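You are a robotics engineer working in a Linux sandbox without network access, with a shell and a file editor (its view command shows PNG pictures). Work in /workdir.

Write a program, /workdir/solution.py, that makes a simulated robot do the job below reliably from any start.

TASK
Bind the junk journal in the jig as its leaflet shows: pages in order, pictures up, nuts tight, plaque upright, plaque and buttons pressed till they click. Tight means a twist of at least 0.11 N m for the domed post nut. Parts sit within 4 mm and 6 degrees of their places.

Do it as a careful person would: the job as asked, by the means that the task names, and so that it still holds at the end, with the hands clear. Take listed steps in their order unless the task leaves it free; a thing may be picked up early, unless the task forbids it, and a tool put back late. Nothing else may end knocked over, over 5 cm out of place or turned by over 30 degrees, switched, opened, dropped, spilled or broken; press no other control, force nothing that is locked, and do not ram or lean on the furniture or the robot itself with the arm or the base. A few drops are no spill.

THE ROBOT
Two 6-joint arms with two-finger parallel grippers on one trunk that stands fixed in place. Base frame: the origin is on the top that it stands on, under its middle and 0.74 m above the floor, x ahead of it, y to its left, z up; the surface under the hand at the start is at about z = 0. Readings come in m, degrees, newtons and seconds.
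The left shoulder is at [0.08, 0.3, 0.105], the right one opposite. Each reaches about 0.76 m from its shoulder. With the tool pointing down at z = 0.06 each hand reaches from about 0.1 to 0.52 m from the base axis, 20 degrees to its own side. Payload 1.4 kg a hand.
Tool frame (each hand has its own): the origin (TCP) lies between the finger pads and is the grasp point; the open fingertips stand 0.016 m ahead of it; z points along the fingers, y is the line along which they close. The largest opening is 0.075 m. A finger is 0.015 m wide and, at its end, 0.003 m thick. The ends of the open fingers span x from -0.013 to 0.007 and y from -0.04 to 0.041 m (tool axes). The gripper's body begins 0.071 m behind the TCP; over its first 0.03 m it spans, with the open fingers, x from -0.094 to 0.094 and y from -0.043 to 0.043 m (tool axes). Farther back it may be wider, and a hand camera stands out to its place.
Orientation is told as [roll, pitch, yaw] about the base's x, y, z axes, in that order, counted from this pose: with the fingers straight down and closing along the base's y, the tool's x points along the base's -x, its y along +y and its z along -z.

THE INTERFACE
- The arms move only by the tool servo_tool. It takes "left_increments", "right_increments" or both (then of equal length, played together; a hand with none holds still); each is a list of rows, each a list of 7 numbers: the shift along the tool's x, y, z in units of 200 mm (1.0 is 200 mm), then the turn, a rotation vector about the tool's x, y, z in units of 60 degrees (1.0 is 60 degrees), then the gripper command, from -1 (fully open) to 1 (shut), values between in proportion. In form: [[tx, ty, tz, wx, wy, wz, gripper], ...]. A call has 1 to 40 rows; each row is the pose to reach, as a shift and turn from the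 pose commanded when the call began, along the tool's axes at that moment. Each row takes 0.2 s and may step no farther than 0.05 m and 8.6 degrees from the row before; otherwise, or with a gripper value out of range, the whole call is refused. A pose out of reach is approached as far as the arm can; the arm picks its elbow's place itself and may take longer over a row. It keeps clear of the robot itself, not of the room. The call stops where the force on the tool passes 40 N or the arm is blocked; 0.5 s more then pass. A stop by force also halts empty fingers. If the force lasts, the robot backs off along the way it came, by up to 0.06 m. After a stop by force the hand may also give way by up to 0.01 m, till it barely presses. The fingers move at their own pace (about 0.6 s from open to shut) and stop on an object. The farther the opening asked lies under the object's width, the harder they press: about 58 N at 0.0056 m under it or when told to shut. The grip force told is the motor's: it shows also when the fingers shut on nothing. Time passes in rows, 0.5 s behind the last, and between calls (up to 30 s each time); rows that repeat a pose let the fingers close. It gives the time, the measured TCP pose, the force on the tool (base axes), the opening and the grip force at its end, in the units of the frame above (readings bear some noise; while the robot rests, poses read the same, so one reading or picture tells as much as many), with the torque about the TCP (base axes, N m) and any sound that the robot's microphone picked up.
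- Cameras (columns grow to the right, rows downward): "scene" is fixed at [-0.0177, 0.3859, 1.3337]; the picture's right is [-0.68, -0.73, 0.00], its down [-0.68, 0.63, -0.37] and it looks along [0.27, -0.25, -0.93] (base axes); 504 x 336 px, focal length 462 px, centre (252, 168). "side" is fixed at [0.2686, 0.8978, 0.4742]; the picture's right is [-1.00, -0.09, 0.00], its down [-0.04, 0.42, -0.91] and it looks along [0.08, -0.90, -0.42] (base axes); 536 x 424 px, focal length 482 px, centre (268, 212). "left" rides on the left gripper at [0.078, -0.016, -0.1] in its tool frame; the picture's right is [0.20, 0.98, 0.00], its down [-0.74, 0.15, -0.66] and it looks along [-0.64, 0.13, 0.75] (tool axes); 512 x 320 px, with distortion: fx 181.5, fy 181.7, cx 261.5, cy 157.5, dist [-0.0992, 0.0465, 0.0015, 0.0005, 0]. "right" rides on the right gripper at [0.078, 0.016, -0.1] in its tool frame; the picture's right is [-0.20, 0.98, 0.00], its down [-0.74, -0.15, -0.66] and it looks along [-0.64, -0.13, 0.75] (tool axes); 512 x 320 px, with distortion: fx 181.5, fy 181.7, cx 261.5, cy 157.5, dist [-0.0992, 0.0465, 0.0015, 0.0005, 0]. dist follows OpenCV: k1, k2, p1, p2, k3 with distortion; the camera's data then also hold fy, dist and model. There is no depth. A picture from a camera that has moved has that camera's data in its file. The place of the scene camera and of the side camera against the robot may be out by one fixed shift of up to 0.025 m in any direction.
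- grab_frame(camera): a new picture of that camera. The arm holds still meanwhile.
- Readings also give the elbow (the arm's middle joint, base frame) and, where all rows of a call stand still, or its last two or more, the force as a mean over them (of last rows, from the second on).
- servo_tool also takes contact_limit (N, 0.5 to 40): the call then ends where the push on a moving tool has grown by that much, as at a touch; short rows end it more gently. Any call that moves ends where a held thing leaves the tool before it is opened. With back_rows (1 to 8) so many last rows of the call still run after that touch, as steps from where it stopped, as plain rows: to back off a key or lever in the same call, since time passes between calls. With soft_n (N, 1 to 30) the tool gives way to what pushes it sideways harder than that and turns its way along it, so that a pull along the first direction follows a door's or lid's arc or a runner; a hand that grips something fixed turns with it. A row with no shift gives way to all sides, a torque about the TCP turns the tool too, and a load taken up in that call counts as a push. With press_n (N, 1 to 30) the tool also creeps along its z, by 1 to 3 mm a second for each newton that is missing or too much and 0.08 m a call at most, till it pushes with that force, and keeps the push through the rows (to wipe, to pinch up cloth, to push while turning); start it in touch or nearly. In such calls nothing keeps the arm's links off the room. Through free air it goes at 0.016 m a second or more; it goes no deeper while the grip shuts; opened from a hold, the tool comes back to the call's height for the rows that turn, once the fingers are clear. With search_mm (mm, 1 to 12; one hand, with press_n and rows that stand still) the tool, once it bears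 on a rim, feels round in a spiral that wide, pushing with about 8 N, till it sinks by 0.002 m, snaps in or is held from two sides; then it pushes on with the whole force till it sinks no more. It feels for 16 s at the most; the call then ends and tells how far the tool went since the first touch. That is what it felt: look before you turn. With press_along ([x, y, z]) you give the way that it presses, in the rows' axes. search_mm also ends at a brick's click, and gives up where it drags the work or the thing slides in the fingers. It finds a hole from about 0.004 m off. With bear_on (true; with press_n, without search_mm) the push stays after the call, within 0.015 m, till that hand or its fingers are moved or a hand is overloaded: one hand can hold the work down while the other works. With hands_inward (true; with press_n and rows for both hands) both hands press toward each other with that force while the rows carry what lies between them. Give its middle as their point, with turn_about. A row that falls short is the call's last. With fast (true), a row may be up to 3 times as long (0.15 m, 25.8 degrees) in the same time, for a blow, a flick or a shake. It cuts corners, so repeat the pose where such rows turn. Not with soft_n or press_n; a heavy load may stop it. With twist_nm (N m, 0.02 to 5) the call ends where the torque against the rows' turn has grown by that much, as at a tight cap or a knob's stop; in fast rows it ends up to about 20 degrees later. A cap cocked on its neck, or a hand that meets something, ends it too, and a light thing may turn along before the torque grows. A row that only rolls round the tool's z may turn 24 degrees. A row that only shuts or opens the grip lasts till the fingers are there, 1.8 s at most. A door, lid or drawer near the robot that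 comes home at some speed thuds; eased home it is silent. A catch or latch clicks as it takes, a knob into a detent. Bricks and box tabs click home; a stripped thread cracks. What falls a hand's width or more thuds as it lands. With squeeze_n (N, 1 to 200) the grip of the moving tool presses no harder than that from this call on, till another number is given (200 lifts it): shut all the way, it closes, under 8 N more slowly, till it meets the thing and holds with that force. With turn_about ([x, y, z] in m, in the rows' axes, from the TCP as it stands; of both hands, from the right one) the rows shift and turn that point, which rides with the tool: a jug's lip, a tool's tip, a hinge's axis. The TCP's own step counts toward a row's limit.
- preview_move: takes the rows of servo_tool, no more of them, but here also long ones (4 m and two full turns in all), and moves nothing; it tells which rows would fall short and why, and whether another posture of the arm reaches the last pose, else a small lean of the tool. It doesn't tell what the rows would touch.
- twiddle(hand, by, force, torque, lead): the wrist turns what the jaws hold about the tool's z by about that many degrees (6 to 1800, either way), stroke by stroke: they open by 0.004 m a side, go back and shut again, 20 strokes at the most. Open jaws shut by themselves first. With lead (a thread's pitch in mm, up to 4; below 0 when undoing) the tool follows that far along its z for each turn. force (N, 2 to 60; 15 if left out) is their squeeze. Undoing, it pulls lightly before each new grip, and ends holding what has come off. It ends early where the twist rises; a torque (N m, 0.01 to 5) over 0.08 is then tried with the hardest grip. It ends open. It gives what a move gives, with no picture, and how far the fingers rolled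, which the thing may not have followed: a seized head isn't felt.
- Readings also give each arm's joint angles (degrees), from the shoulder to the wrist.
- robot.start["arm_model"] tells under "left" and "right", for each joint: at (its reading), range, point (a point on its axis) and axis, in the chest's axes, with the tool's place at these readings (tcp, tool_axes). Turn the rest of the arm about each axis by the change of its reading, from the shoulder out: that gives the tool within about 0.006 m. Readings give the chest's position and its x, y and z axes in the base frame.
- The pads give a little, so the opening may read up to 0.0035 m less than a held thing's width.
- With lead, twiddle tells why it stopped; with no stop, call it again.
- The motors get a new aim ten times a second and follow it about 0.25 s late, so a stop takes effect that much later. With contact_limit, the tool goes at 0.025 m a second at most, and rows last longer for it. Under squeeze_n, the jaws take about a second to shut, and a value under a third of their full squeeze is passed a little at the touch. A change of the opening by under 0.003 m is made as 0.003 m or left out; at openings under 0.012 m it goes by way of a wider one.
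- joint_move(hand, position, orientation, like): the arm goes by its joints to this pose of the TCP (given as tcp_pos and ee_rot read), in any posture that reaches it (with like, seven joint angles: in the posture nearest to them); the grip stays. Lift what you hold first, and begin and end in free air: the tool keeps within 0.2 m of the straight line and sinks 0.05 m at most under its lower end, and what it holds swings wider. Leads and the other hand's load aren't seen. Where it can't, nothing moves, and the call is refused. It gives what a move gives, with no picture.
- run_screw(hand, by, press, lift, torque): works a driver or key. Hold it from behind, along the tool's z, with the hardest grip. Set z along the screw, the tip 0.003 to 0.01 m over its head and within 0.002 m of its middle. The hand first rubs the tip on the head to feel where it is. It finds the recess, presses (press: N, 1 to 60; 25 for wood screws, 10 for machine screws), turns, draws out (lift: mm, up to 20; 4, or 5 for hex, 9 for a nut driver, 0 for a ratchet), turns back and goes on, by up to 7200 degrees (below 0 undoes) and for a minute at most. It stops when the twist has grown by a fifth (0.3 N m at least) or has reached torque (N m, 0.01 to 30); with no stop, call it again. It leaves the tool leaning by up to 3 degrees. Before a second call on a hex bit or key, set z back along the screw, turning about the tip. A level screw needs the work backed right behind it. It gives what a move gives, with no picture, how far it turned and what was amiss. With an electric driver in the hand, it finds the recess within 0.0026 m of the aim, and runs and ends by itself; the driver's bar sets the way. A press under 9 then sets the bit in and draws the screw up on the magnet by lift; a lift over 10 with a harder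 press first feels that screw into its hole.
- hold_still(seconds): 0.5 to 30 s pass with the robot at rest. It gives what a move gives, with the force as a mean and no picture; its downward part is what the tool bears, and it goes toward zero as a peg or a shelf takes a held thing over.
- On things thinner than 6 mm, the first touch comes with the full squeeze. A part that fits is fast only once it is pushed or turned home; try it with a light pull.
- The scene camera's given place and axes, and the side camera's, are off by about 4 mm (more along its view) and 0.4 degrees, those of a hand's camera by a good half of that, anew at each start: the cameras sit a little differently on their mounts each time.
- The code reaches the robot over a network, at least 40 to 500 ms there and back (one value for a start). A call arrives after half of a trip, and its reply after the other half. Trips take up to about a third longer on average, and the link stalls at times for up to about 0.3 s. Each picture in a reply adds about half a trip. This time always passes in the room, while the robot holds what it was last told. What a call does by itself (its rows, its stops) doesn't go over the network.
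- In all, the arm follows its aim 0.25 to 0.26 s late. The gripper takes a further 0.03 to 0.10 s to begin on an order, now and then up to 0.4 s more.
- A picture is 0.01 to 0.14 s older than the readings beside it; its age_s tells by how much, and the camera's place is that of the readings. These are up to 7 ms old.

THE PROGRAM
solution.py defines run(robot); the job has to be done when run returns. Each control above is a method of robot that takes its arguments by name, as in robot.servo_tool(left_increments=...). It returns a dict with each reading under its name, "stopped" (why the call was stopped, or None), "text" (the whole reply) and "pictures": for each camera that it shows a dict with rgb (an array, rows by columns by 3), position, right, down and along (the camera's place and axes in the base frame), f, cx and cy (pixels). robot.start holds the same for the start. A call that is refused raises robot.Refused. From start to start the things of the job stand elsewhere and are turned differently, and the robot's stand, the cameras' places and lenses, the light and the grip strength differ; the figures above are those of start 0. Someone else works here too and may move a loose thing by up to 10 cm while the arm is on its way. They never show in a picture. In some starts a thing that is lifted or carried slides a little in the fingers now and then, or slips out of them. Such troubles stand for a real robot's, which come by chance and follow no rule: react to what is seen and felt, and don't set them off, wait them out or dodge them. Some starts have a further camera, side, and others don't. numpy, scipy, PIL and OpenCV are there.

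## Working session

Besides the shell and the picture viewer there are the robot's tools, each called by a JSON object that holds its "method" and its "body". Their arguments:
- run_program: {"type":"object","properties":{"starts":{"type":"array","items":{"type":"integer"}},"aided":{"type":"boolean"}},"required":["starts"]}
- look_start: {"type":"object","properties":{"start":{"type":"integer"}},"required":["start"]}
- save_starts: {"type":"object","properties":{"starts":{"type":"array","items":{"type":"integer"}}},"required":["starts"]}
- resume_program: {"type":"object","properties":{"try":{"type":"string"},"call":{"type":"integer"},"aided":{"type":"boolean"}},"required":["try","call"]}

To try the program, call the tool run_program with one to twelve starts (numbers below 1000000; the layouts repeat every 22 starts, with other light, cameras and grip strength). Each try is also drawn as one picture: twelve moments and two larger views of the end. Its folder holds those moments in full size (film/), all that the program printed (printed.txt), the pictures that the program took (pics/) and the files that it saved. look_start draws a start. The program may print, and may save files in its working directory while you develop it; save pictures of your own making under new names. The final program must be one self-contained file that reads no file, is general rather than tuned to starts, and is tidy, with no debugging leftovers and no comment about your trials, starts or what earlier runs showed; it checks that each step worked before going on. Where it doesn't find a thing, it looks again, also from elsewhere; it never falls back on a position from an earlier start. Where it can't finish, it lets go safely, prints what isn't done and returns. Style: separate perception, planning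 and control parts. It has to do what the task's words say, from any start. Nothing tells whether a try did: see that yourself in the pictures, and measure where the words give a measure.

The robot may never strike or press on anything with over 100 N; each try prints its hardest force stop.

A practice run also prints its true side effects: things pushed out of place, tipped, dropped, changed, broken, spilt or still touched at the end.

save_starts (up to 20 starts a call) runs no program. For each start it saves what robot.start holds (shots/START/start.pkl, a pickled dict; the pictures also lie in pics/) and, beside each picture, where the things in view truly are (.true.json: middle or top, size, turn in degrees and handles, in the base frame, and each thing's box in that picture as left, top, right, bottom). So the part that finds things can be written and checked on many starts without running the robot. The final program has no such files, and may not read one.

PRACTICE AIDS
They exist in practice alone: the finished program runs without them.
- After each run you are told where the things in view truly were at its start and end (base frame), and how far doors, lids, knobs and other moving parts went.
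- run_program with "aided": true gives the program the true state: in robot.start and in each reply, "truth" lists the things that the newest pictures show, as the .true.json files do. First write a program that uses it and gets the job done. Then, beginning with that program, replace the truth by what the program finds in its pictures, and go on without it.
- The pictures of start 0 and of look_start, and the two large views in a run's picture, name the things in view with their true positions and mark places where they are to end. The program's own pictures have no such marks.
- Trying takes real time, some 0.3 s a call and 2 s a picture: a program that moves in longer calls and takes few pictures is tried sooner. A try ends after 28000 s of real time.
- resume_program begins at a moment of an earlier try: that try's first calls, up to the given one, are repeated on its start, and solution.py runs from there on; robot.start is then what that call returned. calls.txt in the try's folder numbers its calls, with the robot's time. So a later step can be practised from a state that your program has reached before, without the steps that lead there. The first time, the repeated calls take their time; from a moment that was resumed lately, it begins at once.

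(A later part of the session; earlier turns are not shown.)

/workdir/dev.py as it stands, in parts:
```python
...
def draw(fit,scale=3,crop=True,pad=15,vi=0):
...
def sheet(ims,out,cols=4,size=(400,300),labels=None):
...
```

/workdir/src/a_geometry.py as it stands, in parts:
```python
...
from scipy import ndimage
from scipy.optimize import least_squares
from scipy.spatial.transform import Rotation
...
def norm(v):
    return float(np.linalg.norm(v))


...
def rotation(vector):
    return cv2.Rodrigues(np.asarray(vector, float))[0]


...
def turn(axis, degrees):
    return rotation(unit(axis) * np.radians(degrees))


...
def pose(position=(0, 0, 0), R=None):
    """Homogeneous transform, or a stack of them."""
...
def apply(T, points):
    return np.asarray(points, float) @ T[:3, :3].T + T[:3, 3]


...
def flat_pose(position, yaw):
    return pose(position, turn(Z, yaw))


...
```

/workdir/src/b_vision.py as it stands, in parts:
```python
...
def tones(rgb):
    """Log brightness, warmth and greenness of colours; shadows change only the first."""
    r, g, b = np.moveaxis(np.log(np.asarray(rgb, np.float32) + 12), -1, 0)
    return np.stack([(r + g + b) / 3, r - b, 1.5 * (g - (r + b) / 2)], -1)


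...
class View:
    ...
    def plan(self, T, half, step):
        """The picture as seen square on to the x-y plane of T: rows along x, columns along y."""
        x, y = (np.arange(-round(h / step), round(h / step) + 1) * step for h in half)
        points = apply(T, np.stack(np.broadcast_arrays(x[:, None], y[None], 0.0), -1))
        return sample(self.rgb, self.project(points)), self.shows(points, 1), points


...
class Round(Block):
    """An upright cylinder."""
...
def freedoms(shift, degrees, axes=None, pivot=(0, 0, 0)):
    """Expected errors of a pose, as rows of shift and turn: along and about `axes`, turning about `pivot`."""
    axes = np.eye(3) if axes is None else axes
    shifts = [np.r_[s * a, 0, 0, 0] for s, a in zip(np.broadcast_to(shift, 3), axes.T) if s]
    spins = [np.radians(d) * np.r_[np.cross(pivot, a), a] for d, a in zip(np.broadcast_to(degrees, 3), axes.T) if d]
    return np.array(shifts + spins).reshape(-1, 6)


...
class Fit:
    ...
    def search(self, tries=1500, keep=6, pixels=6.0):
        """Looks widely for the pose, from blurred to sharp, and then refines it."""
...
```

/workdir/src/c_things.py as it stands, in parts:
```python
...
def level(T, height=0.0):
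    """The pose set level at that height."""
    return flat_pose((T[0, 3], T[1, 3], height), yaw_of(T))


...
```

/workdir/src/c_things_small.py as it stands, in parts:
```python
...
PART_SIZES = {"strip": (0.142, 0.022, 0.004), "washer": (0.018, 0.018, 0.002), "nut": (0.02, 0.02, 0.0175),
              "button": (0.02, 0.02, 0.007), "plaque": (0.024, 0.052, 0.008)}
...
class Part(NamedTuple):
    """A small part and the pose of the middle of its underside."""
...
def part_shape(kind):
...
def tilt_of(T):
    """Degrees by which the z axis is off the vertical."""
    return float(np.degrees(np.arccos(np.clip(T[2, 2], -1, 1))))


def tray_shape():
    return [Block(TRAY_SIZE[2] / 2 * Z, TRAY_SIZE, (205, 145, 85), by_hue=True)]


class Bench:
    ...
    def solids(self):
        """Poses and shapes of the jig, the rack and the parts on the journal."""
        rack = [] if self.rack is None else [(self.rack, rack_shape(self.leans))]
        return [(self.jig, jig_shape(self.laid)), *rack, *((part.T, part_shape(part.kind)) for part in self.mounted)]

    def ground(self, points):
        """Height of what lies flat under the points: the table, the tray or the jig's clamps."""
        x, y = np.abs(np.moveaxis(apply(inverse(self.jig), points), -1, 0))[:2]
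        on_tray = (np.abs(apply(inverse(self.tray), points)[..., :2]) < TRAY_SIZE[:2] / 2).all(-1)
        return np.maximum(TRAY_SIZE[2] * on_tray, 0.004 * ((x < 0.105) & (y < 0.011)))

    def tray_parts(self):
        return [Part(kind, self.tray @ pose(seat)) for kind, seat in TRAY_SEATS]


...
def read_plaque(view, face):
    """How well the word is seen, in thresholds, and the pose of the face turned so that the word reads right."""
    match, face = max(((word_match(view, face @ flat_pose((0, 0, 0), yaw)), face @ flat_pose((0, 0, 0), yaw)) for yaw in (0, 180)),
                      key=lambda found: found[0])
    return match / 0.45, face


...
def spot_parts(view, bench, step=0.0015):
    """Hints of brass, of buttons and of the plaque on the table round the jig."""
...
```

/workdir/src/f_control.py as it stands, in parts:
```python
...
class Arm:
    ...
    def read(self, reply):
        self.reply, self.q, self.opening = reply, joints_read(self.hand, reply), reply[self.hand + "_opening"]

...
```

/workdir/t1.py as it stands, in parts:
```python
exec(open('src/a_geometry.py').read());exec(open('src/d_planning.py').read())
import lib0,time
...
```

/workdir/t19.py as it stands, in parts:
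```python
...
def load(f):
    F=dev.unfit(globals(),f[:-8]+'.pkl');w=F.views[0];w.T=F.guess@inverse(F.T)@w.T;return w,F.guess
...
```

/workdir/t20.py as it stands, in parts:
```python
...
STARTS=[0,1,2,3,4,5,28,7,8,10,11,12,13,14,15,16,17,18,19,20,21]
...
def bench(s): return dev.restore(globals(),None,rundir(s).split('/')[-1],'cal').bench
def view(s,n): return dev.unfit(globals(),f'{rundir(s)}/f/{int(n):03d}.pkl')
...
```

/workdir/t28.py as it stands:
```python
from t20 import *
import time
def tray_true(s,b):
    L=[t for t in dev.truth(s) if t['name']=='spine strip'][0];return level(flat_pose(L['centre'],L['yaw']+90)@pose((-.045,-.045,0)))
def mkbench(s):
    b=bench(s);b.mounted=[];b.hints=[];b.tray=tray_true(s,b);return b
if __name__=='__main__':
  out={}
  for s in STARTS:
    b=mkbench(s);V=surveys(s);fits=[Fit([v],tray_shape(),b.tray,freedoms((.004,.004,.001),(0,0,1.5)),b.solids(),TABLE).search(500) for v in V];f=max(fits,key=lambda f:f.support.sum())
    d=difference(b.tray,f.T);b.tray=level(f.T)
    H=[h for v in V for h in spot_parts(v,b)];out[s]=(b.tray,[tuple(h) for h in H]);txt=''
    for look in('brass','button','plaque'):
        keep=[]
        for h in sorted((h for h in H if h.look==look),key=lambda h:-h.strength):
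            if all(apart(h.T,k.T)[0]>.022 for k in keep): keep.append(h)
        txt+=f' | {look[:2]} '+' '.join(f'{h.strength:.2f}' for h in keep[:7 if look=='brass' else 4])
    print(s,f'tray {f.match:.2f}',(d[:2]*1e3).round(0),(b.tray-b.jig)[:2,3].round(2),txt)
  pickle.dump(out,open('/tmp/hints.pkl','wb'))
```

```bash
cd /workdir; python - <<'E'
s=open('src/a_geometry.py').read()
s=s.replace("from scipy.optimize import least_squares","from scipy.optimize import least_squares, linprog")
open('src/a_geometry.py','w').write(s)
s=open('src/c_things_small.py').read()
s=s.replace("return match / 0.45, face","return match / 0.6, face")
s+='''

def resting(bench, kind, T):
    """The pose in which a part rests upright with its middle over T, or leans on an edge there."""
    size, foot = np.array(PART_SIZES[kind]), np.array(list(itertools.product(np.linspace(-1, 1, 9), repeat=2)))
    if size[0] == size[1]:
        foot = foot[np.linalg.norm(foot, axis=1) <= 1]
    foot = np.c_[foot * (0.005 if kind == "nut" else size[:2] / 2 - 0.0015), np.zeros(len(foot))]
    heights = bench.ground(apply(level(T), foot))
    if kind == "nut" or np.ptp(heights) == 0:
        return level(T, heights.max())
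    height, *slope = linprog([1, 0, 0], -np.c_[np.ones(len(foot)), foot[:, :2]], -heights, bounds=[(0, 1), (-1, 1), (-1, 1)]).x
    R = rotation(np.cross(Z, [-slope[0], -slope[1], 1]) * np.sinc(np.arctan(norm(slope)) / np.pi) ** -1 / norm([*slope, 1]))
    return level(T, height + size[2] / 2) @ pose(R=R) @ pose(-size[2] / 2 * Z)


def stances(bench, kind, T):
    """The poses that a part may have if its middle is over T."""
    for seat in bench.tray_parts():
        if seat.kind == kind and norm((seat.T - T)[:2, 3]) < 0.008:
            return [level(T, seat.T[2, 3])]
    upright = resting(bench, kind, T)
    if kind != "nut":
        return [upright]
    lying = [flat_pose(0.01 * Z, yaw) @ pose(R=turn(Y, 90)) @ pose(-0.009 * Z) for yaw in range(0, 360, 30)]
    return [upright] + [level(T, float(bench.ground(T[:3, 3]))) @ side for side in lying]


def surroundings(bench):
    return [*bench.solids(), (bench.tray, tray_shape())]


def refit_part(view, bench, part, shift, rise, tilt, yaw, tries=300):
    """Fits a lying part, given the doubts about its place, its height, its tilt and its yaw."""
    middle = PART_SIZES[part.kind][2] / 2 * Z
    yaw = 0 if PART_SIZES[part.kind][0] == PART_SIZES[part.kind][1] and tilt_of(part.T) < 1 else yaw
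    loose = freedoms((shift, shift, rise), (tilt, tilt, yaw), part.T[:3, :3].T, middle)
    return Fit([view], part_shape(part.kind), part.T, loose, surroundings(bench), TABLE).search(tries, pixels=2.5)


def brass_middle(view, part):
    """Whether the middle of a round brass part is as much brass as its rim, as it is on a nut but not on a washer."""
    face = part.T @ pose(PART_SIZES[part.kind][2] * 0.8 * Z)
    image, _, points = view.plan(face, (0.008, 0.008), 0.0005)
    radius = np.linalg.norm(points - face[:3, 3], axis=-1)
    return tones(image)[radius < 0.002].mean(0) - np.median(tones(image)[np.abs(radius - 0.0065) < 0.001], axis=0)


def locate_lying(view, bench, kind, T):
    """The best fit of a part of that kind whose middle is near T."""
    fits = []
    for stance in stances(bench, kind, T):
        leans = kind != "nut" and tilt_of(stance) > 1
        fits.append(refit_part(view, bench, Part(kind, stance), 0.003, 0.002 if leans else 0.0005, 6 * leans, 8))
    return sorted(fits, key=lambda fit: -fit.match)
'''
open('src/c_things_small.py','w').write(s)
s=open('t24.py').read().replace('Glossy(','Round(');open('t24.py','w').write(s)
E
cat > t30.py <<'E'
from t24 import *
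from t28 import mkbench
O=pickle.load(open('/tmp/hints.pkl','rb'));R=[];ims=[];lab=[]
for s in STARTS:
    b=mkbench(s);b.tray=O[s][0]
    for _,n,c,v,T in [d for d in data if d[0]==s and d[2]!='x']:
        look={'b':'button','p':'plaque'}.get(c.lower(),'brass')
        H=[h for h in spot_parts(v,b) if h.look==look and norm((h.T-T)[:2,3])<.02]
        if not H: print(s,n,c,'no hint');continue
        h=max(H,key=lambda h:h.strength)
        if look=='brass':
            N=locate_lying(v,b,'nut',h.T);W=locate_lying(v,b,'washer',h.T)[0]
            up=[f for f in N if tilt_of(f.T)<5][0];sd=[f for f in N if tilt_of(f.T)>5]
            R.append((c,s,n,h.strength,up.match,sd[0].match,W.match,*brass_middle(v,Part('washer',W.T))))
            if c=='s': print(s,n,[(round(f.match,2),round(np.degrees(np.arctan2(f.T[1,2],f.T[0,2])))) for f in sd[:5]]);ims.append(dev.draw(sd[0],6,True,8));lab.append(f'{s}:{n}')
        else:
            f=locate_lying(v,b,look,h.T)[0]
            R.append((c,s,n,h.strength,f.match,tilt_of(f.guess),tilt_of(f.T),f.T[2,3]*1e3,read_plaque(v,f.T@pose(.008*Z))[0]*.6 if look=='plaque' else 0,0))
            if c in 'bp': ims.append(dev.draw(f,6,True,8));lab.append(f'{s}:{n} t{tilt_of(f.guess):.0f}>{tilt_of(f.T):.0f} z{f.T[2,3]*1e3:.0f} {f.match:.2f}')
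for c in 'NnswBbPp':
    A=np.array([r[3:] for r in R if r[0]==c]);print(c,len(A));print(np.percentile(A,[0,10,50,90,100],axis=0).round(2))
A=np.array([r[1:] for r in R if r[0] in 'Nn']);print('upright lost',A[A[:,4]>A[:,3]-.03][:,:6].round(2))
dev.sheet(ims,'v/a.png',7,(210,190),lab)
E
python t30.py
```

```text
2 33 [(0.46, 89), (0.34, -180), (0.3, 0), (0.27, 60), (0.27, -150)]
2 34 [(0.42, 87), (0.36, -29), (0.33, -118), (0.3, -150), (0.3, 60)]
11 25 p no hint
16 25 B no hint
17 25 B no hint
17 32 [(0.35, 178), (0.31, 59), (0.31, -149), (0.28, -30), (0.28, -61)]
20 26 P no hint
N 69
[[ 2.16  0.29  0.27  0.12 -0.33 -0.67 -0.2 ]
 [ 2.32  0.38  0.3   0.21 -0.11 -0.49 -0.12]
 [ 2.48  0.49  0.37  0.26  0.18 -0.05  0.  ]
 [ 2.65  0.59  0.51  0.35  0.61  0.04  0.04]
 [ 3.16  0.63  0.55  0.43  1.01  0.24  0.08]]
n 6
[[ 2.24  0.14  0.28  0.13 -0.03 -0.37 -0.08]
 [ 2.25  0.25  0.28  0.15 -0.02 -0.35 -0.07]
 [ 2.28  0.41  0.3   0.23  0.32 -0.18 -0.02]
 [ 2.52  0.52  0.4   0.25  0.66 -0.06  0.01]
 [ 2.52  0.53  0.41  0.26  0.76  0.03  0.02]]
s 3
[[ 1.87  0.28  0.35  0.24 -0.32  0.    0.02]
 [ 1.98  0.28  0.37  0.24 -0.28  0.    0.02]
 [ 2.4   0.29  0.42  0.24 -0.12  0.01  0.03]
 [ 2.41  0.33  0.45  0.28  0.02  0.23  0.14]
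 [ 2.41  0.34  0.46  0.29  0.06  0.28  0.17]]
w 76
[[ 1.08  0.14  0.17  0.26 -0.89 -0.3  -0.29]
 [ 1.28  0.16  0.2   0.36 -0.63 -0.25 -0.26]
 [ 1.52  0.21  0.24  0.44 -0.42 -0.19 -0.22]
 [ 1.84  0.3   0.28  0.48 -0.25 -0.11 -0.14]
 [ 2.01  0.46  0.33  0.54 -0.1   0.08 -0.07]]
B 64
[[ 1.02  0.03  0.    0.   -0.02  0.    0.  ]
 [ 1.62  0.14  0.    0.   -0.    0.    0.  ]
 [ 2.08  0.54  0.    0.    0.02  0.    0.  ]
 [ 2.55  0.63  0.    0.    0.14  0.    0.  ]
 [ 2.92  0.67  0.    0.    0.2   0.    0.  ]]
b 6
[[ 2.68  0.16  0.    0.    7.21  0.    0.  ]
 [ 2.71  0.34  0.    0.    7.61  0.    0.  ]
 [ 2.93  0.59  0.    0.    8.04  0.    0.  ]
 [ 3.17  0.64 18.49 18.18  8.12  0.    0.  ]
 [ 3.22  0.65 36.98 36.36  8.17  0.    0.  ]]
P 23
[[ 1.27  0.42  0.    0.   -0.04  0.86  0.  ]
 [ 1.33  0.49  0.    0.    0.    0.87  0.  ]
 [ 1.47  0.59  0.    0.    0.04  0.91  0.  ]
 [ 1.56  0.79  0.    0.    0.09  0.94  0.  ]
 [ 1.56  0.84  0.    0.    0.1   0.96  0.  ]]
p 11
[[ 1.04  0.35  0.    0.    2.99  0.82  0.  ]
 [ 1.04  0.36  0.    0.    3.59  0.9   0.  ]
 [ 1.36  0.54  9.82 14.33  6.04  0.91  0.  ]
 [ 1.43  0.66 15.45 17.1   8.04  0.95  0.  ]
 [ 1.46  0.8  16.77 18.18  8.05  0.95  0.  ]]
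upright lost [[ 0.   32.    2.26  0.39  0.38  0.23]
 [ 3.   33.    2.49  0.43  0.44  0.18]
 [ 5.   33.    2.58  0.41  0.45  0.12]
 [ 5.   35.    2.27  0.14  0.28  0.13]
 [28.   30.    2.41  0.37  0.4   0.21]
 [28.   32.    2.43  0.45  0.49  0.24]
 [ 7.   32.    2.42  0.43  0.45  0.13]
 [ 8.   29.    2.86  0.5   0.48  0.29]
 [ 8.   30.    2.58  0.38  0.35  0.35]
 [11.   29.    2.65  0.41  0.39  0.3 ]
 [14.   29.    2.44  0.35  0.37  0.29]
 [14.   32.    3.16  0.29  0.27  0.28]
 [15.   27.    2.49  0.37  0.39  0.21]
 [15.   29.    2.5   0.42  0.43  0.28]
 [16.   31.    2.24  0.42  0.41  0.17]
 [16.   33.    2.52  0.35  0.35  0.22]
 [18.   30.    2.51  0.51  0.53  0.17]
 [18.   32.    2.32  0.42  0.39  0.2 ]
 [19.   33.    2.32  0.44  0.44  0.24]]
```

View /workdir/v/a.png

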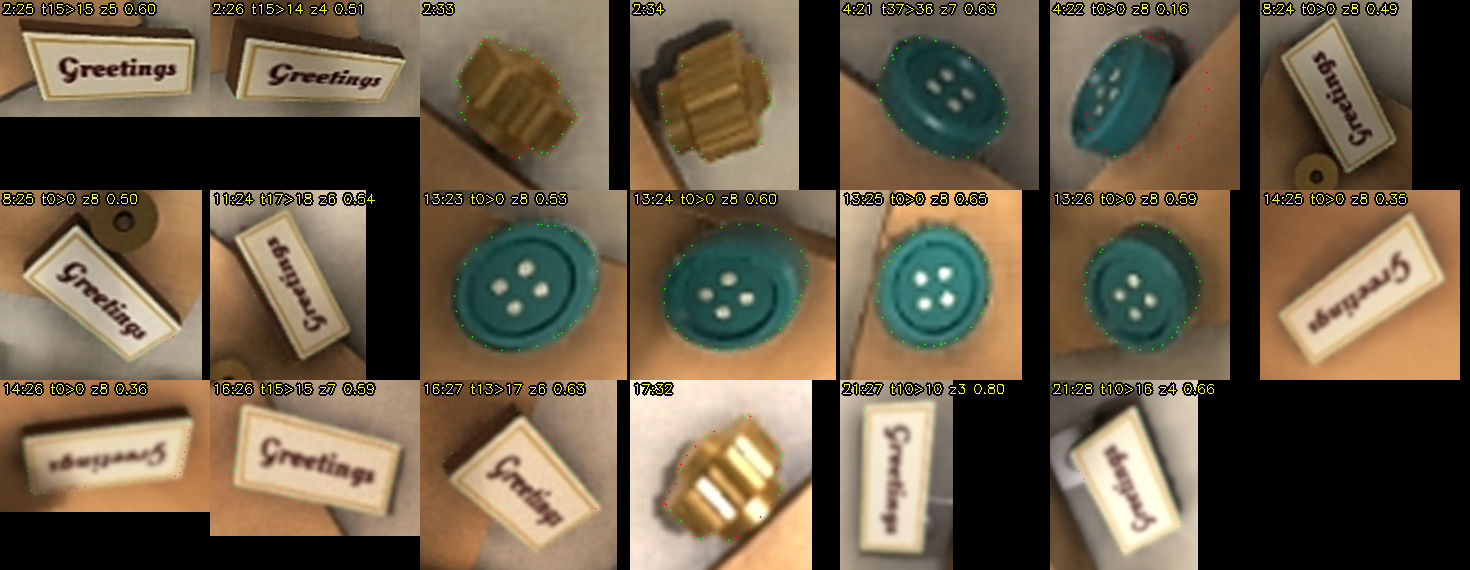

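```bash
cd /workdir; ls; ls src; wc -l src/*.py
```

```text
__pycache__
ba1.py
cu.py
dev.py
dry.py
f1.py
f2.py
f3.py
g1.py
geo.py
jigs.pkl
lib0.py
m.py
mont.py
pics
pl.py
plaque_avg.pkl
runs
shots
solution.py
src
start0
t1.py
t10.py
t11.py
t12.py
t13.py
t14.py
t15.py
t16.py
t17.py
t18.py
t19.py
t2.py
t20.py
t21.py
t22.py
t23.py
t24.py
t25.py
t26.py
t27.py
t28.py
t29.py
t3.py
t30.py
t4.py
t5.py
t6.py
t7.py
t8.py
t9.py
tab.py
top.py
v
x_old.py
zoom.py
a_geometry.py
b_vision.py
c_things.py
c_things_small.py
d_planning.py
e_plans.py
e_plans_small.py
f_control.py
g_task.py
h_sheets.py
z_run.py
  262 src/a_geometry.py
  414 src/b_vision.py
  136 src/c_things.py
  228 src/c_things_small.py
  162 src/d_planning.py
  296 src/e_plans.py
   28 src/e_plans_small.py
  197 src/f_control.py
   82 src/g_task.py
  197 src/h_sheets.py
    5 src/z_run.py
 2007 total
```

```bash
cd /workdir; cat src/a_geometry.py src/d_planning.py
```

```text
import itertools
from typing import NamedTuple

import cv2
import numpy as np
from scipy import ndimage
from scipy.optimize import least_squares, linprog
from scipy.spatial.transform import Rotation

# =============================================================================
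# Geometry
# =============================================================================

X, Y, Z = np.eye(3)
HANDS = ("left", "right")


class Trouble(Exception):
    """A step did not work."""


def other(hand):
    return "right" if hand == "left" else "left"


def norm(v):
    return float(np.linalg.norm(v))


def unit(v):
    v = np.asarray(v, float)
    return v / np.linalg.norm(v, axis=-1, keepdims=True)


def rotation(vector):
    return cv2.Rodrigues(np.asarray(vector, float))[0]


def rotation_vector(R):
    return Rotation.from_matrix(R).as_rotvec()


def turn(axis, degrees):
    return rotation(unit(axis) * np.radians(degrees))


def turns(axis, degrees):
    """Stack of rotations about the coordinate axis 0, 1 or 2."""
    a = np.radians(degrees)
    i, j = (axis + 1) % 3, (axis + 2) % 3
    R = np.zeros(np.shape(a) + (3, 3))
    R[..., axis, axis] = 1
    R[..., i, i] = R[..., j, j] = np.cos(a)
    R[..., j, i] = np.sin(a)
    R[..., i, j] = -R[..., j, i]
    return R


def pose(position=(0, 0, 0), R=None):
    """Homogeneous transform, or a stack of them."""
    position = np.asarray(position, float)
    R = np.eye(3) if R is None else R
    T = np.zeros(np.broadcast_shapes(position.shape[:-1], R.shape[:-2]) + (4, 4))
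    T[..., :3, :3], T[..., :3, 3], T[..., 3, 3] = R, position, 1
    return T


def inverse(T):
    Rt = np.swapaxes(T[..., :3, :3], -1, -2)
    return pose(-(Rt @ T[..., :3, 3:])[..., 0], Rt)


def apply(T, points):
    return np.asarray(points, float) @ T[:3, :3].T + T[:3, 3]


def shifted(T, vector):
    """T moved along the base axes."""
    return pose(vector) @ T


def nudge(step):
    """Small motion from a shift (m) and a rotation vector (rad)."""
    return pose(step[:3], rotation(step[3:]))


def difference(A, B):
    """Shift and rotation vector that lead from A to B, in A's axes."""
    D = inverse(A) @ B
    return np.r_[D[:3, 3], rotation_vector(D[:3, :3])]


def apart(A, B):
    """Distance (m) and angle (degrees) between two poses."""
    d = difference(A, B)
    return norm(d[:3]), float(np.degrees(norm(d[3:])))


def yaw_of(T):
    return float(np.degrees(np.arctan2(T[1, 0], T[0, 0])))


def flat_pose(position, yaw):
    return pose(position, turn(Z, yaw))


def wrap(degrees, period=360.0):
    return (degrees + period / 2) % period - period / 2


# =============================================================================
# The arms
# =============================================================================

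TOOL_DOWN = np.diag([-1.0, 1.0, -1.0])
JOINT_RANGE = np.array([[-148, 173], [-88, 118], [2, 175], [-88, 88], [2, 178], [-118, 118]], float)
MIRROR = {"left": -1, "right": 1}
UPPER_ARM = 0.264
FOREARM = np.array([0.245, 0.0, 0.06])
WRIST_LINK = 0.074
WRIST_TO_TCP = np.array([0.044, 0.0, 0.1662])
FLANGE = np.array([[0, 0, 1.0], [0, 1, 0], [-1, 0, 0]])
FINGER_REACH = 0.016
MAX_OPENING = 0.075


def arm_base(hand):
    return np.array([0.06, -0.3 * MIRROR[hand], 0.105])


def link_poses(hand, q):
    """Poses of upper arm, forearm, wrist link and tool for joint angles (..., 6)."""
    q, s = np.asarray(q, float), MIRROR[hand]
    swing = turns(2, s * q[..., 0])
    upper = pose(arm_base(hand) + 0.02 * swing[..., 0], swing @ turns(1, q[..., 1]))
    fore = upper @ pose([0, 0, UPPER_ARM], turns(1, q[..., 2] - 90))
    wrist = fore @ pose(FOREARM, turns(1, q[..., 3]))
    roll = turns(2, -s * (q[..., 4] - 90)) @ turns(0, s * q[..., 5]) @ FLANGE
    return upper, fore, wrist, wrist @ pose([WRIST_LINK, 0, 0], roll) @ pose(WRIST_TO_TCP)


def forward(hand, q):
    return link_poses(hand, q)[3]


def joint_axes(hand, q):
    """Direction of each joint's axis and a point on it, both (..., 6, 3)."""
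    s = MIRROR[hand]
    upper, fore, wrist, tool = link_poses(hand, q)
    centre = tool[..., :3, 3] - tool[..., :3, :3] @ WRIST_TO_TCP
    level = upper[..., :3, 1]
    axes = [0 * level + s * Z, level, level, level, -s * wrist[..., :3, 2], s * tool[..., :3, 2]]
    points = [0 * level + arm_base(hand), upper[..., :3, 3], fore[..., :3, 3], wrist[..., :3, 3], centre, centre]
    return np.stack(axes, -2), np.stack(points, -2)


def jacobian(hand, q, point=None):
    """Shift of a point on the tool (m) and its turn (rad), in base axes, per degree of each joint."""
    axes, points = joint_axes(hand, q)
    point = forward(hand, q)[:3, 3] if point is None else point
    return np.radians(np.c_[np.cross(axes, point - points), axes].T)


def weight_torques(hand, q):
    """Torque (N m) that the arm's own weight puts on each joint."""
    upper, fore, wrist, tool = link_poses(hand, q)
    axes, points = joint_axes(hand, q)
    torques = np.zeros(np.shape(q))
    for T, centre, mass, joints in ((upper, (0, 0, 0.13), 1.5, 2), (fore, (0.12, 0, 0.055), 1.0, 3),
                                    (wrist, (0.06, 0, 0.05), 0.5, 4), (tool, (-0.044, 0, -0.16), 0.4, 5),
                                    (tool, (-0.03, 0, -0.09), 0.6, 6)):
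        lever = (T[..., :3, :3] @ centre + T[..., :3, 3])[..., None, :] - points
        torques[..., :joints] += (np.cross(lever, -9.81 * mass * Z) * axes).sum(-1)[..., :joints]
    return torques


def joints_for(hand, T):
    """Joint angles (..., 6) that give the tool pose T; NaN where it is too far."""
    s, R = MIRROR[hand], T[..., :3, :3]
    w = T[..., :3, 3] - R @ WRIST_TO_TCP - arm_base(hand)
    swing = np.degrees(np.arctan2(w[..., 1], w[..., 0]))
    M = turns(2, -swing) @ R @ FLANGE.T
    pitch = np.arctan2(-M[..., 2, 0], M[..., 0, 0])
    yaw = np.degrees(np.arcsin(np.clip(M[..., 1, 0], -1, 1)))
    roll = np.degrees(np.arctan2(-M[..., 1, 2], M[..., 1, 1]))
    r = np.hypot(w[..., 0], w[..., 1]) - 0.02 - WRIST_LINK * np.cos(pitch)
    h = w[..., 2] + WRIST_LINK * np.sin(pitch)
    fore = norm(FOREARM)
    cosine = (r * r + h * h - UPPER_ARM ** 2 - fore ** 2) / (2 * UPPER_ARM * fore)
    bend = np.arccos(np.where(np.abs(cosine) < 1, cosine, np.nan))
    lean = np.degrees(np.arctan2(r, h) - np.arctan2(fore * np.sin(bend), UPPER_ARM + fore * np.cos(bend)))
    elbow = np.degrees(bend + np.arctan2(FOREARM[2], FOREARM[0]))
    flex = wrap(np.degrees(pitch) - lean - elbow + 90)
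    return np.stack([s * swing, lean, elbow, flex, 90 - s * yaw, s * roll], -1)


def joint_room(q):
    """Degrees left to the nearest joint stop, to the stretched elbow, or till the wrist is over the arm's foot."""
    low = np.maximum(JOINT_RANGE[:, 0], [-180, -180, 20, -180, -180, -180])
    lean, fore, wrist = np.radians(np.moveaxis(np.cumsum(q[..., 1:4], -1) - [0, 90, 90], -1, 0))
    radius = UPPER_ARM * np.sin(lean) + FOREARM[0] * np.cos(fore) + FOREARM[2] * np.sin(fore) + WRIST_LINK * np.cos(wrist)
    room = np.minimum(np.minimum(q - low, JOINT_RANGE[:, 1] - q).min(-1), 300 * (radius - 0.05))
    return np.nan_to_num(room, nan=-99.0)


def joints_read(hand, reply):
    """Joint angles from a reply, made finer with the tool's pose as it reads."""
    q = np.delete(np.array(reply[hand + "_joint angles"], float), 2)
    T = forward(hand, q)
    R = Rotation.from_euler("xyz", reply[hand + "_ee_rot"], degrees=True).as_matrix() @ TOOL_DOWN
    weights = np.repeat([1000, 57.3], 3)
    error = weights * np.r_[reply[hand + "_tcp_pos"] - T[:3, 3], rotation_vector(R @ T[:3, :3].T)]
    A = weights[:, None] * jacobian(hand, q)
    return q + np.linalg.solve(A.T @ A + np.eye(6), A.T @ error)


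class ArmModel:
    """How an arm truly stands at its readings, learnt from the places where its camera is found to be."""

    DOUBT = np.array([[0.012, 0.012, 0.004, 0.007, 0.017, 0.009],  # pose of the arm's foot
                      [1.0, 0.6, 0.6, 2.0, 1.5, 2.0],  # zero of each joint
                      [0.0, 0.05, 0.12, 0.3, 0.2, 0.2],  # give per N m
                      [0.0, 0.15, 0.1, 0.15, 0.15, 0.15],  # play that the weight takes up
                      [0.003, 0.003, 0.003, 0.006, 0.006, 0.006]])  # seat of the camera

    def __init__(self, hand, told_mount):
        self.hand, self.told_mount, self.sightings = hand, told_mount, []
        self.use(np.zeros(self.DOUBT.size))

    def use(self, x):
        self.x = x
        foot, self.zero, self.give, self.play, seat = x.reshape(self.DOUBT.shape) * self.DOUBT
        self.foot = pose(arm_base(self.hand)) @ nudge(foot) @ pose(-arm_base(self.hand))
        self.mount = self.told_mount @ nudge(seat)

    def bend(self, q):
        torques = weight_torques(self.hand, q)
        return self.zero + self.give * torques + self.play * np.tanh(torques / 0.05)

    def links(self, q):
        return [self.foot @ T for T in link_poses(self.hand, q + self.bend(q))]

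    def tool(self, q):
        return self.links(q)[3]

    def joints(self, T):
        """The readings at which the tool truly stands at T."""
        true = joints_for(self.hand, inverse(self.foot) @ T)
        return true - self.bend(true - self.zero)

    def learn(self, q, camera, landmark):
        """Takes in that at readings q the camera stood so, as measured on a landmark with the given pose."""
        self.sightings.append((q, inverse(camera) @ landmark, inverse(landmark)))
        readings, seen, back = (np.array(part) for part in zip(*self.sightings))

        def misses(x):
            self.use(x)
            D = back @ self.tool(readings) @ self.mount @ seen
            miss = np.c_[D[:, :3, 3] / 0.0007, rotation_vector(D[:, :3, :3]) / 0.005].ravel()
            return np.r_[miss / (1 + (miss / 2) ** 2) ** 0.25, x]

        self.use(least_squares(misses, self.x, method="lm", xtol=1e-4, ftol=1e-5).x)
# =============================================================================
# Planning: collision model and paths
# =============================================================================

FINGER_BALLS = np.array([
    [0.000, 0.000, 0.011, 0.005], [-0.007, 0.000, 0.010, 0.005], [0.001, 0.000, -0.003, 0.006],
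    [-0.014, 0.000, -0.004, 0.006], [0.000, 0.001, -0.017, 0.007], [-0.023, 0.001, -0.015, 0.007],
    [-0.002, 0.004, -0.032, 0.009], [-0.020, 0.004, -0.032, 0.009], [-0.038, 0.003, -0.029, 0.009],
    [-0.058, 0.006, -0.043, 0.011], [-0.006, 0.011, -0.051, 0.014], [-0.032, 0.011, -0.051, 0.014],
    [-0.083, 0.008, -0.051, 0.013]])
BODY_BALLS = np.array(
    [[x, y, -0.083, 0.019] for x in (-0.075, -0.04, -0.005) for y in (-0.024, 0.024)]
    + [[-0.044, 0, -0.11, 0.032], [-0.044, 0, -0.14, 0.031], [-0.044, 0, -0.17, 0.033], [-0.083, 0, -0.105, 0.018],
       [0.0, 0, -0.122, 0.011], [0.027, 0, -0.12, 0.011], [0.054, 0, -0.117, 0.012]])
WRIST_BALLS = np.array([[0, 0, 0, 0.04], [0.037, 0, 0.02, 0.035], [WRIST_LINK, 0, 0.068, 0.042]])
FOREARM_BALLS = np.array([[x, 0, 0.06, 0.034] for x in np.linspace(0, 0.21, 6)] + [[0, 0, 0.02, 0.05]])
UPPER_ARM_BALLS = np.array([[0, 0, z, 0.038] for z in np.linspace(0, 0.22, 6)])
NO_BALLS = np.zeros((0, 4))


def hand_balls(hand, opening):
    """Balls (x, y, z, radius) that cover a hand, in its tool frame; the fingers come first."""
    finger = FINGER_BALLS + [0, opening / 2, 0, 0]
    camera = [[0.086, 0.016 * MIRROR[hand], -0.11, 0.019]]
    return np.vstack([finger, finger * [1, -1, 1, 1], BODY_BALLS, camera])


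def placed(T, balls):
    """Balls carried by the pose or poses T."""
    centres = balls[:, :3] @ np.swapaxes(T[..., :3, :3], -1, -2) + T[..., None, :3, 3]
    return np.concatenate([centres, np.broadcast_to(balls[:, 3:], centres.shape[:-1] + (1,))], -1)


def ball_gap(a, b):
    """Least gap between two sets of balls, per leading index."""
    square = (a[..., :3] ** 2).sum(-1)[..., :, None] + (b[..., :3] ** 2).sum(-1)[..., None, :] \
        - 2 * a[..., :3] @ np.swapaxes(b[..., :3], -1, -2)
    return (np.sqrt(np.maximum(square, 0)) - a[..., :, None, 3] - b[..., None, :, 3]).min((-1, -2))


class Box:
    """An obstacle: pose of its middle and its half sizes."""

    def __init__(self, T, half):
        self.T, self.half = T, np.asarray(half, float)

    def gap(self, balls):
        d = np.abs((balls[..., :3] - self.T[:3, 3]) @ self.T[:3, :3]) - self.half
        outside = np.sqrt((np.maximum(d, 0) ** 2).sum(-1))
        return (outside + np.minimum(d.max(-1), 0) - balls[..., 3]).min(-1)


def arm_balls(model, q, carried):
    """Balls of the hand (with its load) and wrist, of the forearm, and of the upper arm with the foot."""
    upper, fore, wrist, tool = model.links(q)
    foot = placed(model.foot, np.array([[*arm_base(model.hand)[:2], z, 0.04] for z in (0.02, 0.06)]))
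    inner = placed(upper, UPPER_ARM_BALLS)
    inner = np.concatenate([inner, np.broadcast_to(foot, inner.shape[:-2] + foot.shape)], -2)
    return np.concatenate([placed(tool, carried), placed(wrist, WRIST_BALLS)], -2), placed(fore, FOREARM_BALLS), inner


class Space:
    """The room in which one arm moves: boxes, the other arm, and the arm itself."""

    def __init__(self, model, carried, boxes, other_balls=None):
        self.model, self.carried, self.boxes, self.other_balls = model, carried, boxes, other_balls

    def gaps(self, q):
        """Clearance (m) to each obstacle for postures q (n, 6), as an array (n, obstacles)."""
        outer, fore, inner = arm_balls(self.model, np.nan_to_num(q), self.carried)
        moving = np.concatenate([outer, fore, inner[..., 2:len(UPPER_ARM_BALLS), :]], -2)
        gaps = [box.gap(moving) for box in self.boxes]
        gaps.append(ball_gap(outer, inner) - 0.008)
        gaps.append(ball_gap(outer[..., :len(self.carried), :], fore[..., :-3, :]))
        if self.other_balls is not None:
            gaps.append(ball_gap(moving, self.other_balls))
        return np.stack(gaps, -1)

    def clearance(self, q):
        return np.where(joint_room(q) > 0, self.gaps(q).min(-1), -1.0)

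    def route(self, start, goal, margin=0.025):
        """Postures that lead from start to goal; the margin shrinks only as far as the two ends demand."""
        ends = np.array([start, goal])
        end_gaps, end_tools = self.gaps(ends) - 0.002, self.model.tool(ends)

        def free(q):
            tools = self.model.tool(q)
            need = np.full((len(q), end_gaps.shape[1]), margin)
            for gap, tool in zip(end_gaps, end_tools):
                away = np.linalg.norm(tools[:, :3, 3] - tool[:3, 3], axis=1)
                need = np.minimum(need, gap + 0.2 * np.maximum(away - 0.02, 0)[:, None])
            return (self.gaps(q) >= need).all(1) & (joint_room(q) > min(2, joint_room(ends).min() - 1))

        def leg(a, b):
            steps = int(np.abs((b - a) * [1, 1, 1, 0.7, 0.6, 0.4]).max() / 1.5) + 2
            return a + (b - a) * np.linspace(0, 1, steps)[1:, None]

        def open_between(a, b):
            q = leg(a, b)
            return free(q[len(q) // 2::6]).all() and free(q).all()

        way = [start, goal] if open_between(start, goal) else self.grow_trees(start, goal, leg, free)
        short, i = [way[0]], 0
        while i < len(way) - 1:
            i = next(j for j in range(len(way) - 1, i, -1) if j == i + 1 or open_between(way[i], way[j]))
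            short.append(way[i])
        return short

    def paced(self, way):
        """One posture for each row along the way; the rows are short where things are near."""
        q = np.vstack([way[0]] + [np.linspace(a, b, int(np.abs(b - a).max()) + 2)[1:] for a, b in zip(way, way[1:])])
        tools = self.model.tool(q)
        steps = inverse(tools[:-1]) @ tools[1:]
        shift, angle = np.linalg.norm(steps[:, :3, 3], axis=1), np.linalg.norm(rotation_vector(steps[:, :3, :3]), axis=1)
        longest = np.clip(0.6 * ndimage.minimum_filter1d(self.gaps(q[1:]).min(1), 7), 0.009, 0.045)
        cost = np.max([(shift + 0.08 * angle) / longest, shift / 0.035, np.degrees(angle) / 6,
                       np.abs(np.diff(q, axis=0)).max(1) / 9], axis=0)
        total = np.r_[0, np.cumsum(cost + 1e-9)]
        marks = np.r_[np.linspace(0, total[-1], int(total[-1]) + 2)[1:-1], total[-1] - min(0.2, total[-1] / 4), total[-1]]
        return np.stack([np.interp(marks, total, column) for column in q.T], 1)

    def grow_trees(self, start, goal, leg, free):
        """Two random trees, grown from both ends till they meet."""
        rng = np.random.default_rng(0)
        trees = [([start], [-1]), ([goal], [-1])]
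        low, high = JOINT_RANGE[:, 0] + [60, 30, 25, 5, 8, 4], JOINT_RANGE[:, 1] - [80, 40, 15, 3, 8, 4]

        def extend(tree, target):
            nodes, parents = tree
            near = int(np.argmin(np.linalg.norm((np.array(nodes) - target) * [1, 1, 1, 0.6, 0.5, 0.3], axis=1)))
            q = leg(nodes[near], target)
            good = free(q)
            count = len(q) if good.all() else int(np.argmin(good)) - 1
            if count > 0:
                nodes.append(q[count - 1])
                parents.append(near)
            return count > 0, count == len(q)

        def branch(tree):
            nodes, parents = tree
            way, i = [], len(nodes) - 1
            while i >= 0:
                way.append(nodes[i])
                i = parents[i]
            return way

        for n in range(1200):
            a, b = trees[n % 2], trees[1 - n % 2]
            centre = a[0][rng.integers(len(a[0]))] if n % 3 else start + (goal - start) * rng.random()
            spread = min(8 + n / 2, 40) * np.array([0.7, 1, 1, 1, 1, 0.8])
            if extend(a, np.clip(centre + rng.normal(size=6) * spread, low, high))[0] and extend(b, a[0][-1])[1]:
                return branch(trees[0])[::-1] + branch(trees[1])[1:]
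        raise Trouble(f"no free way for the {self.model.hand} arm")


def straight_way(model, start, T, step):
    """Postures that take the tool straight from where it is at `start` to T."""
    origin = model.tool(start)
    d = difference(origin, T)
    count = int(max(norm(d[:3]) / step, norm(d[3:]) / min(8 * step, 0.1))) + 1
    return model.joints(np.array([origin @ nudge(d * n / count) for n in range(1, count + 1)]))
```

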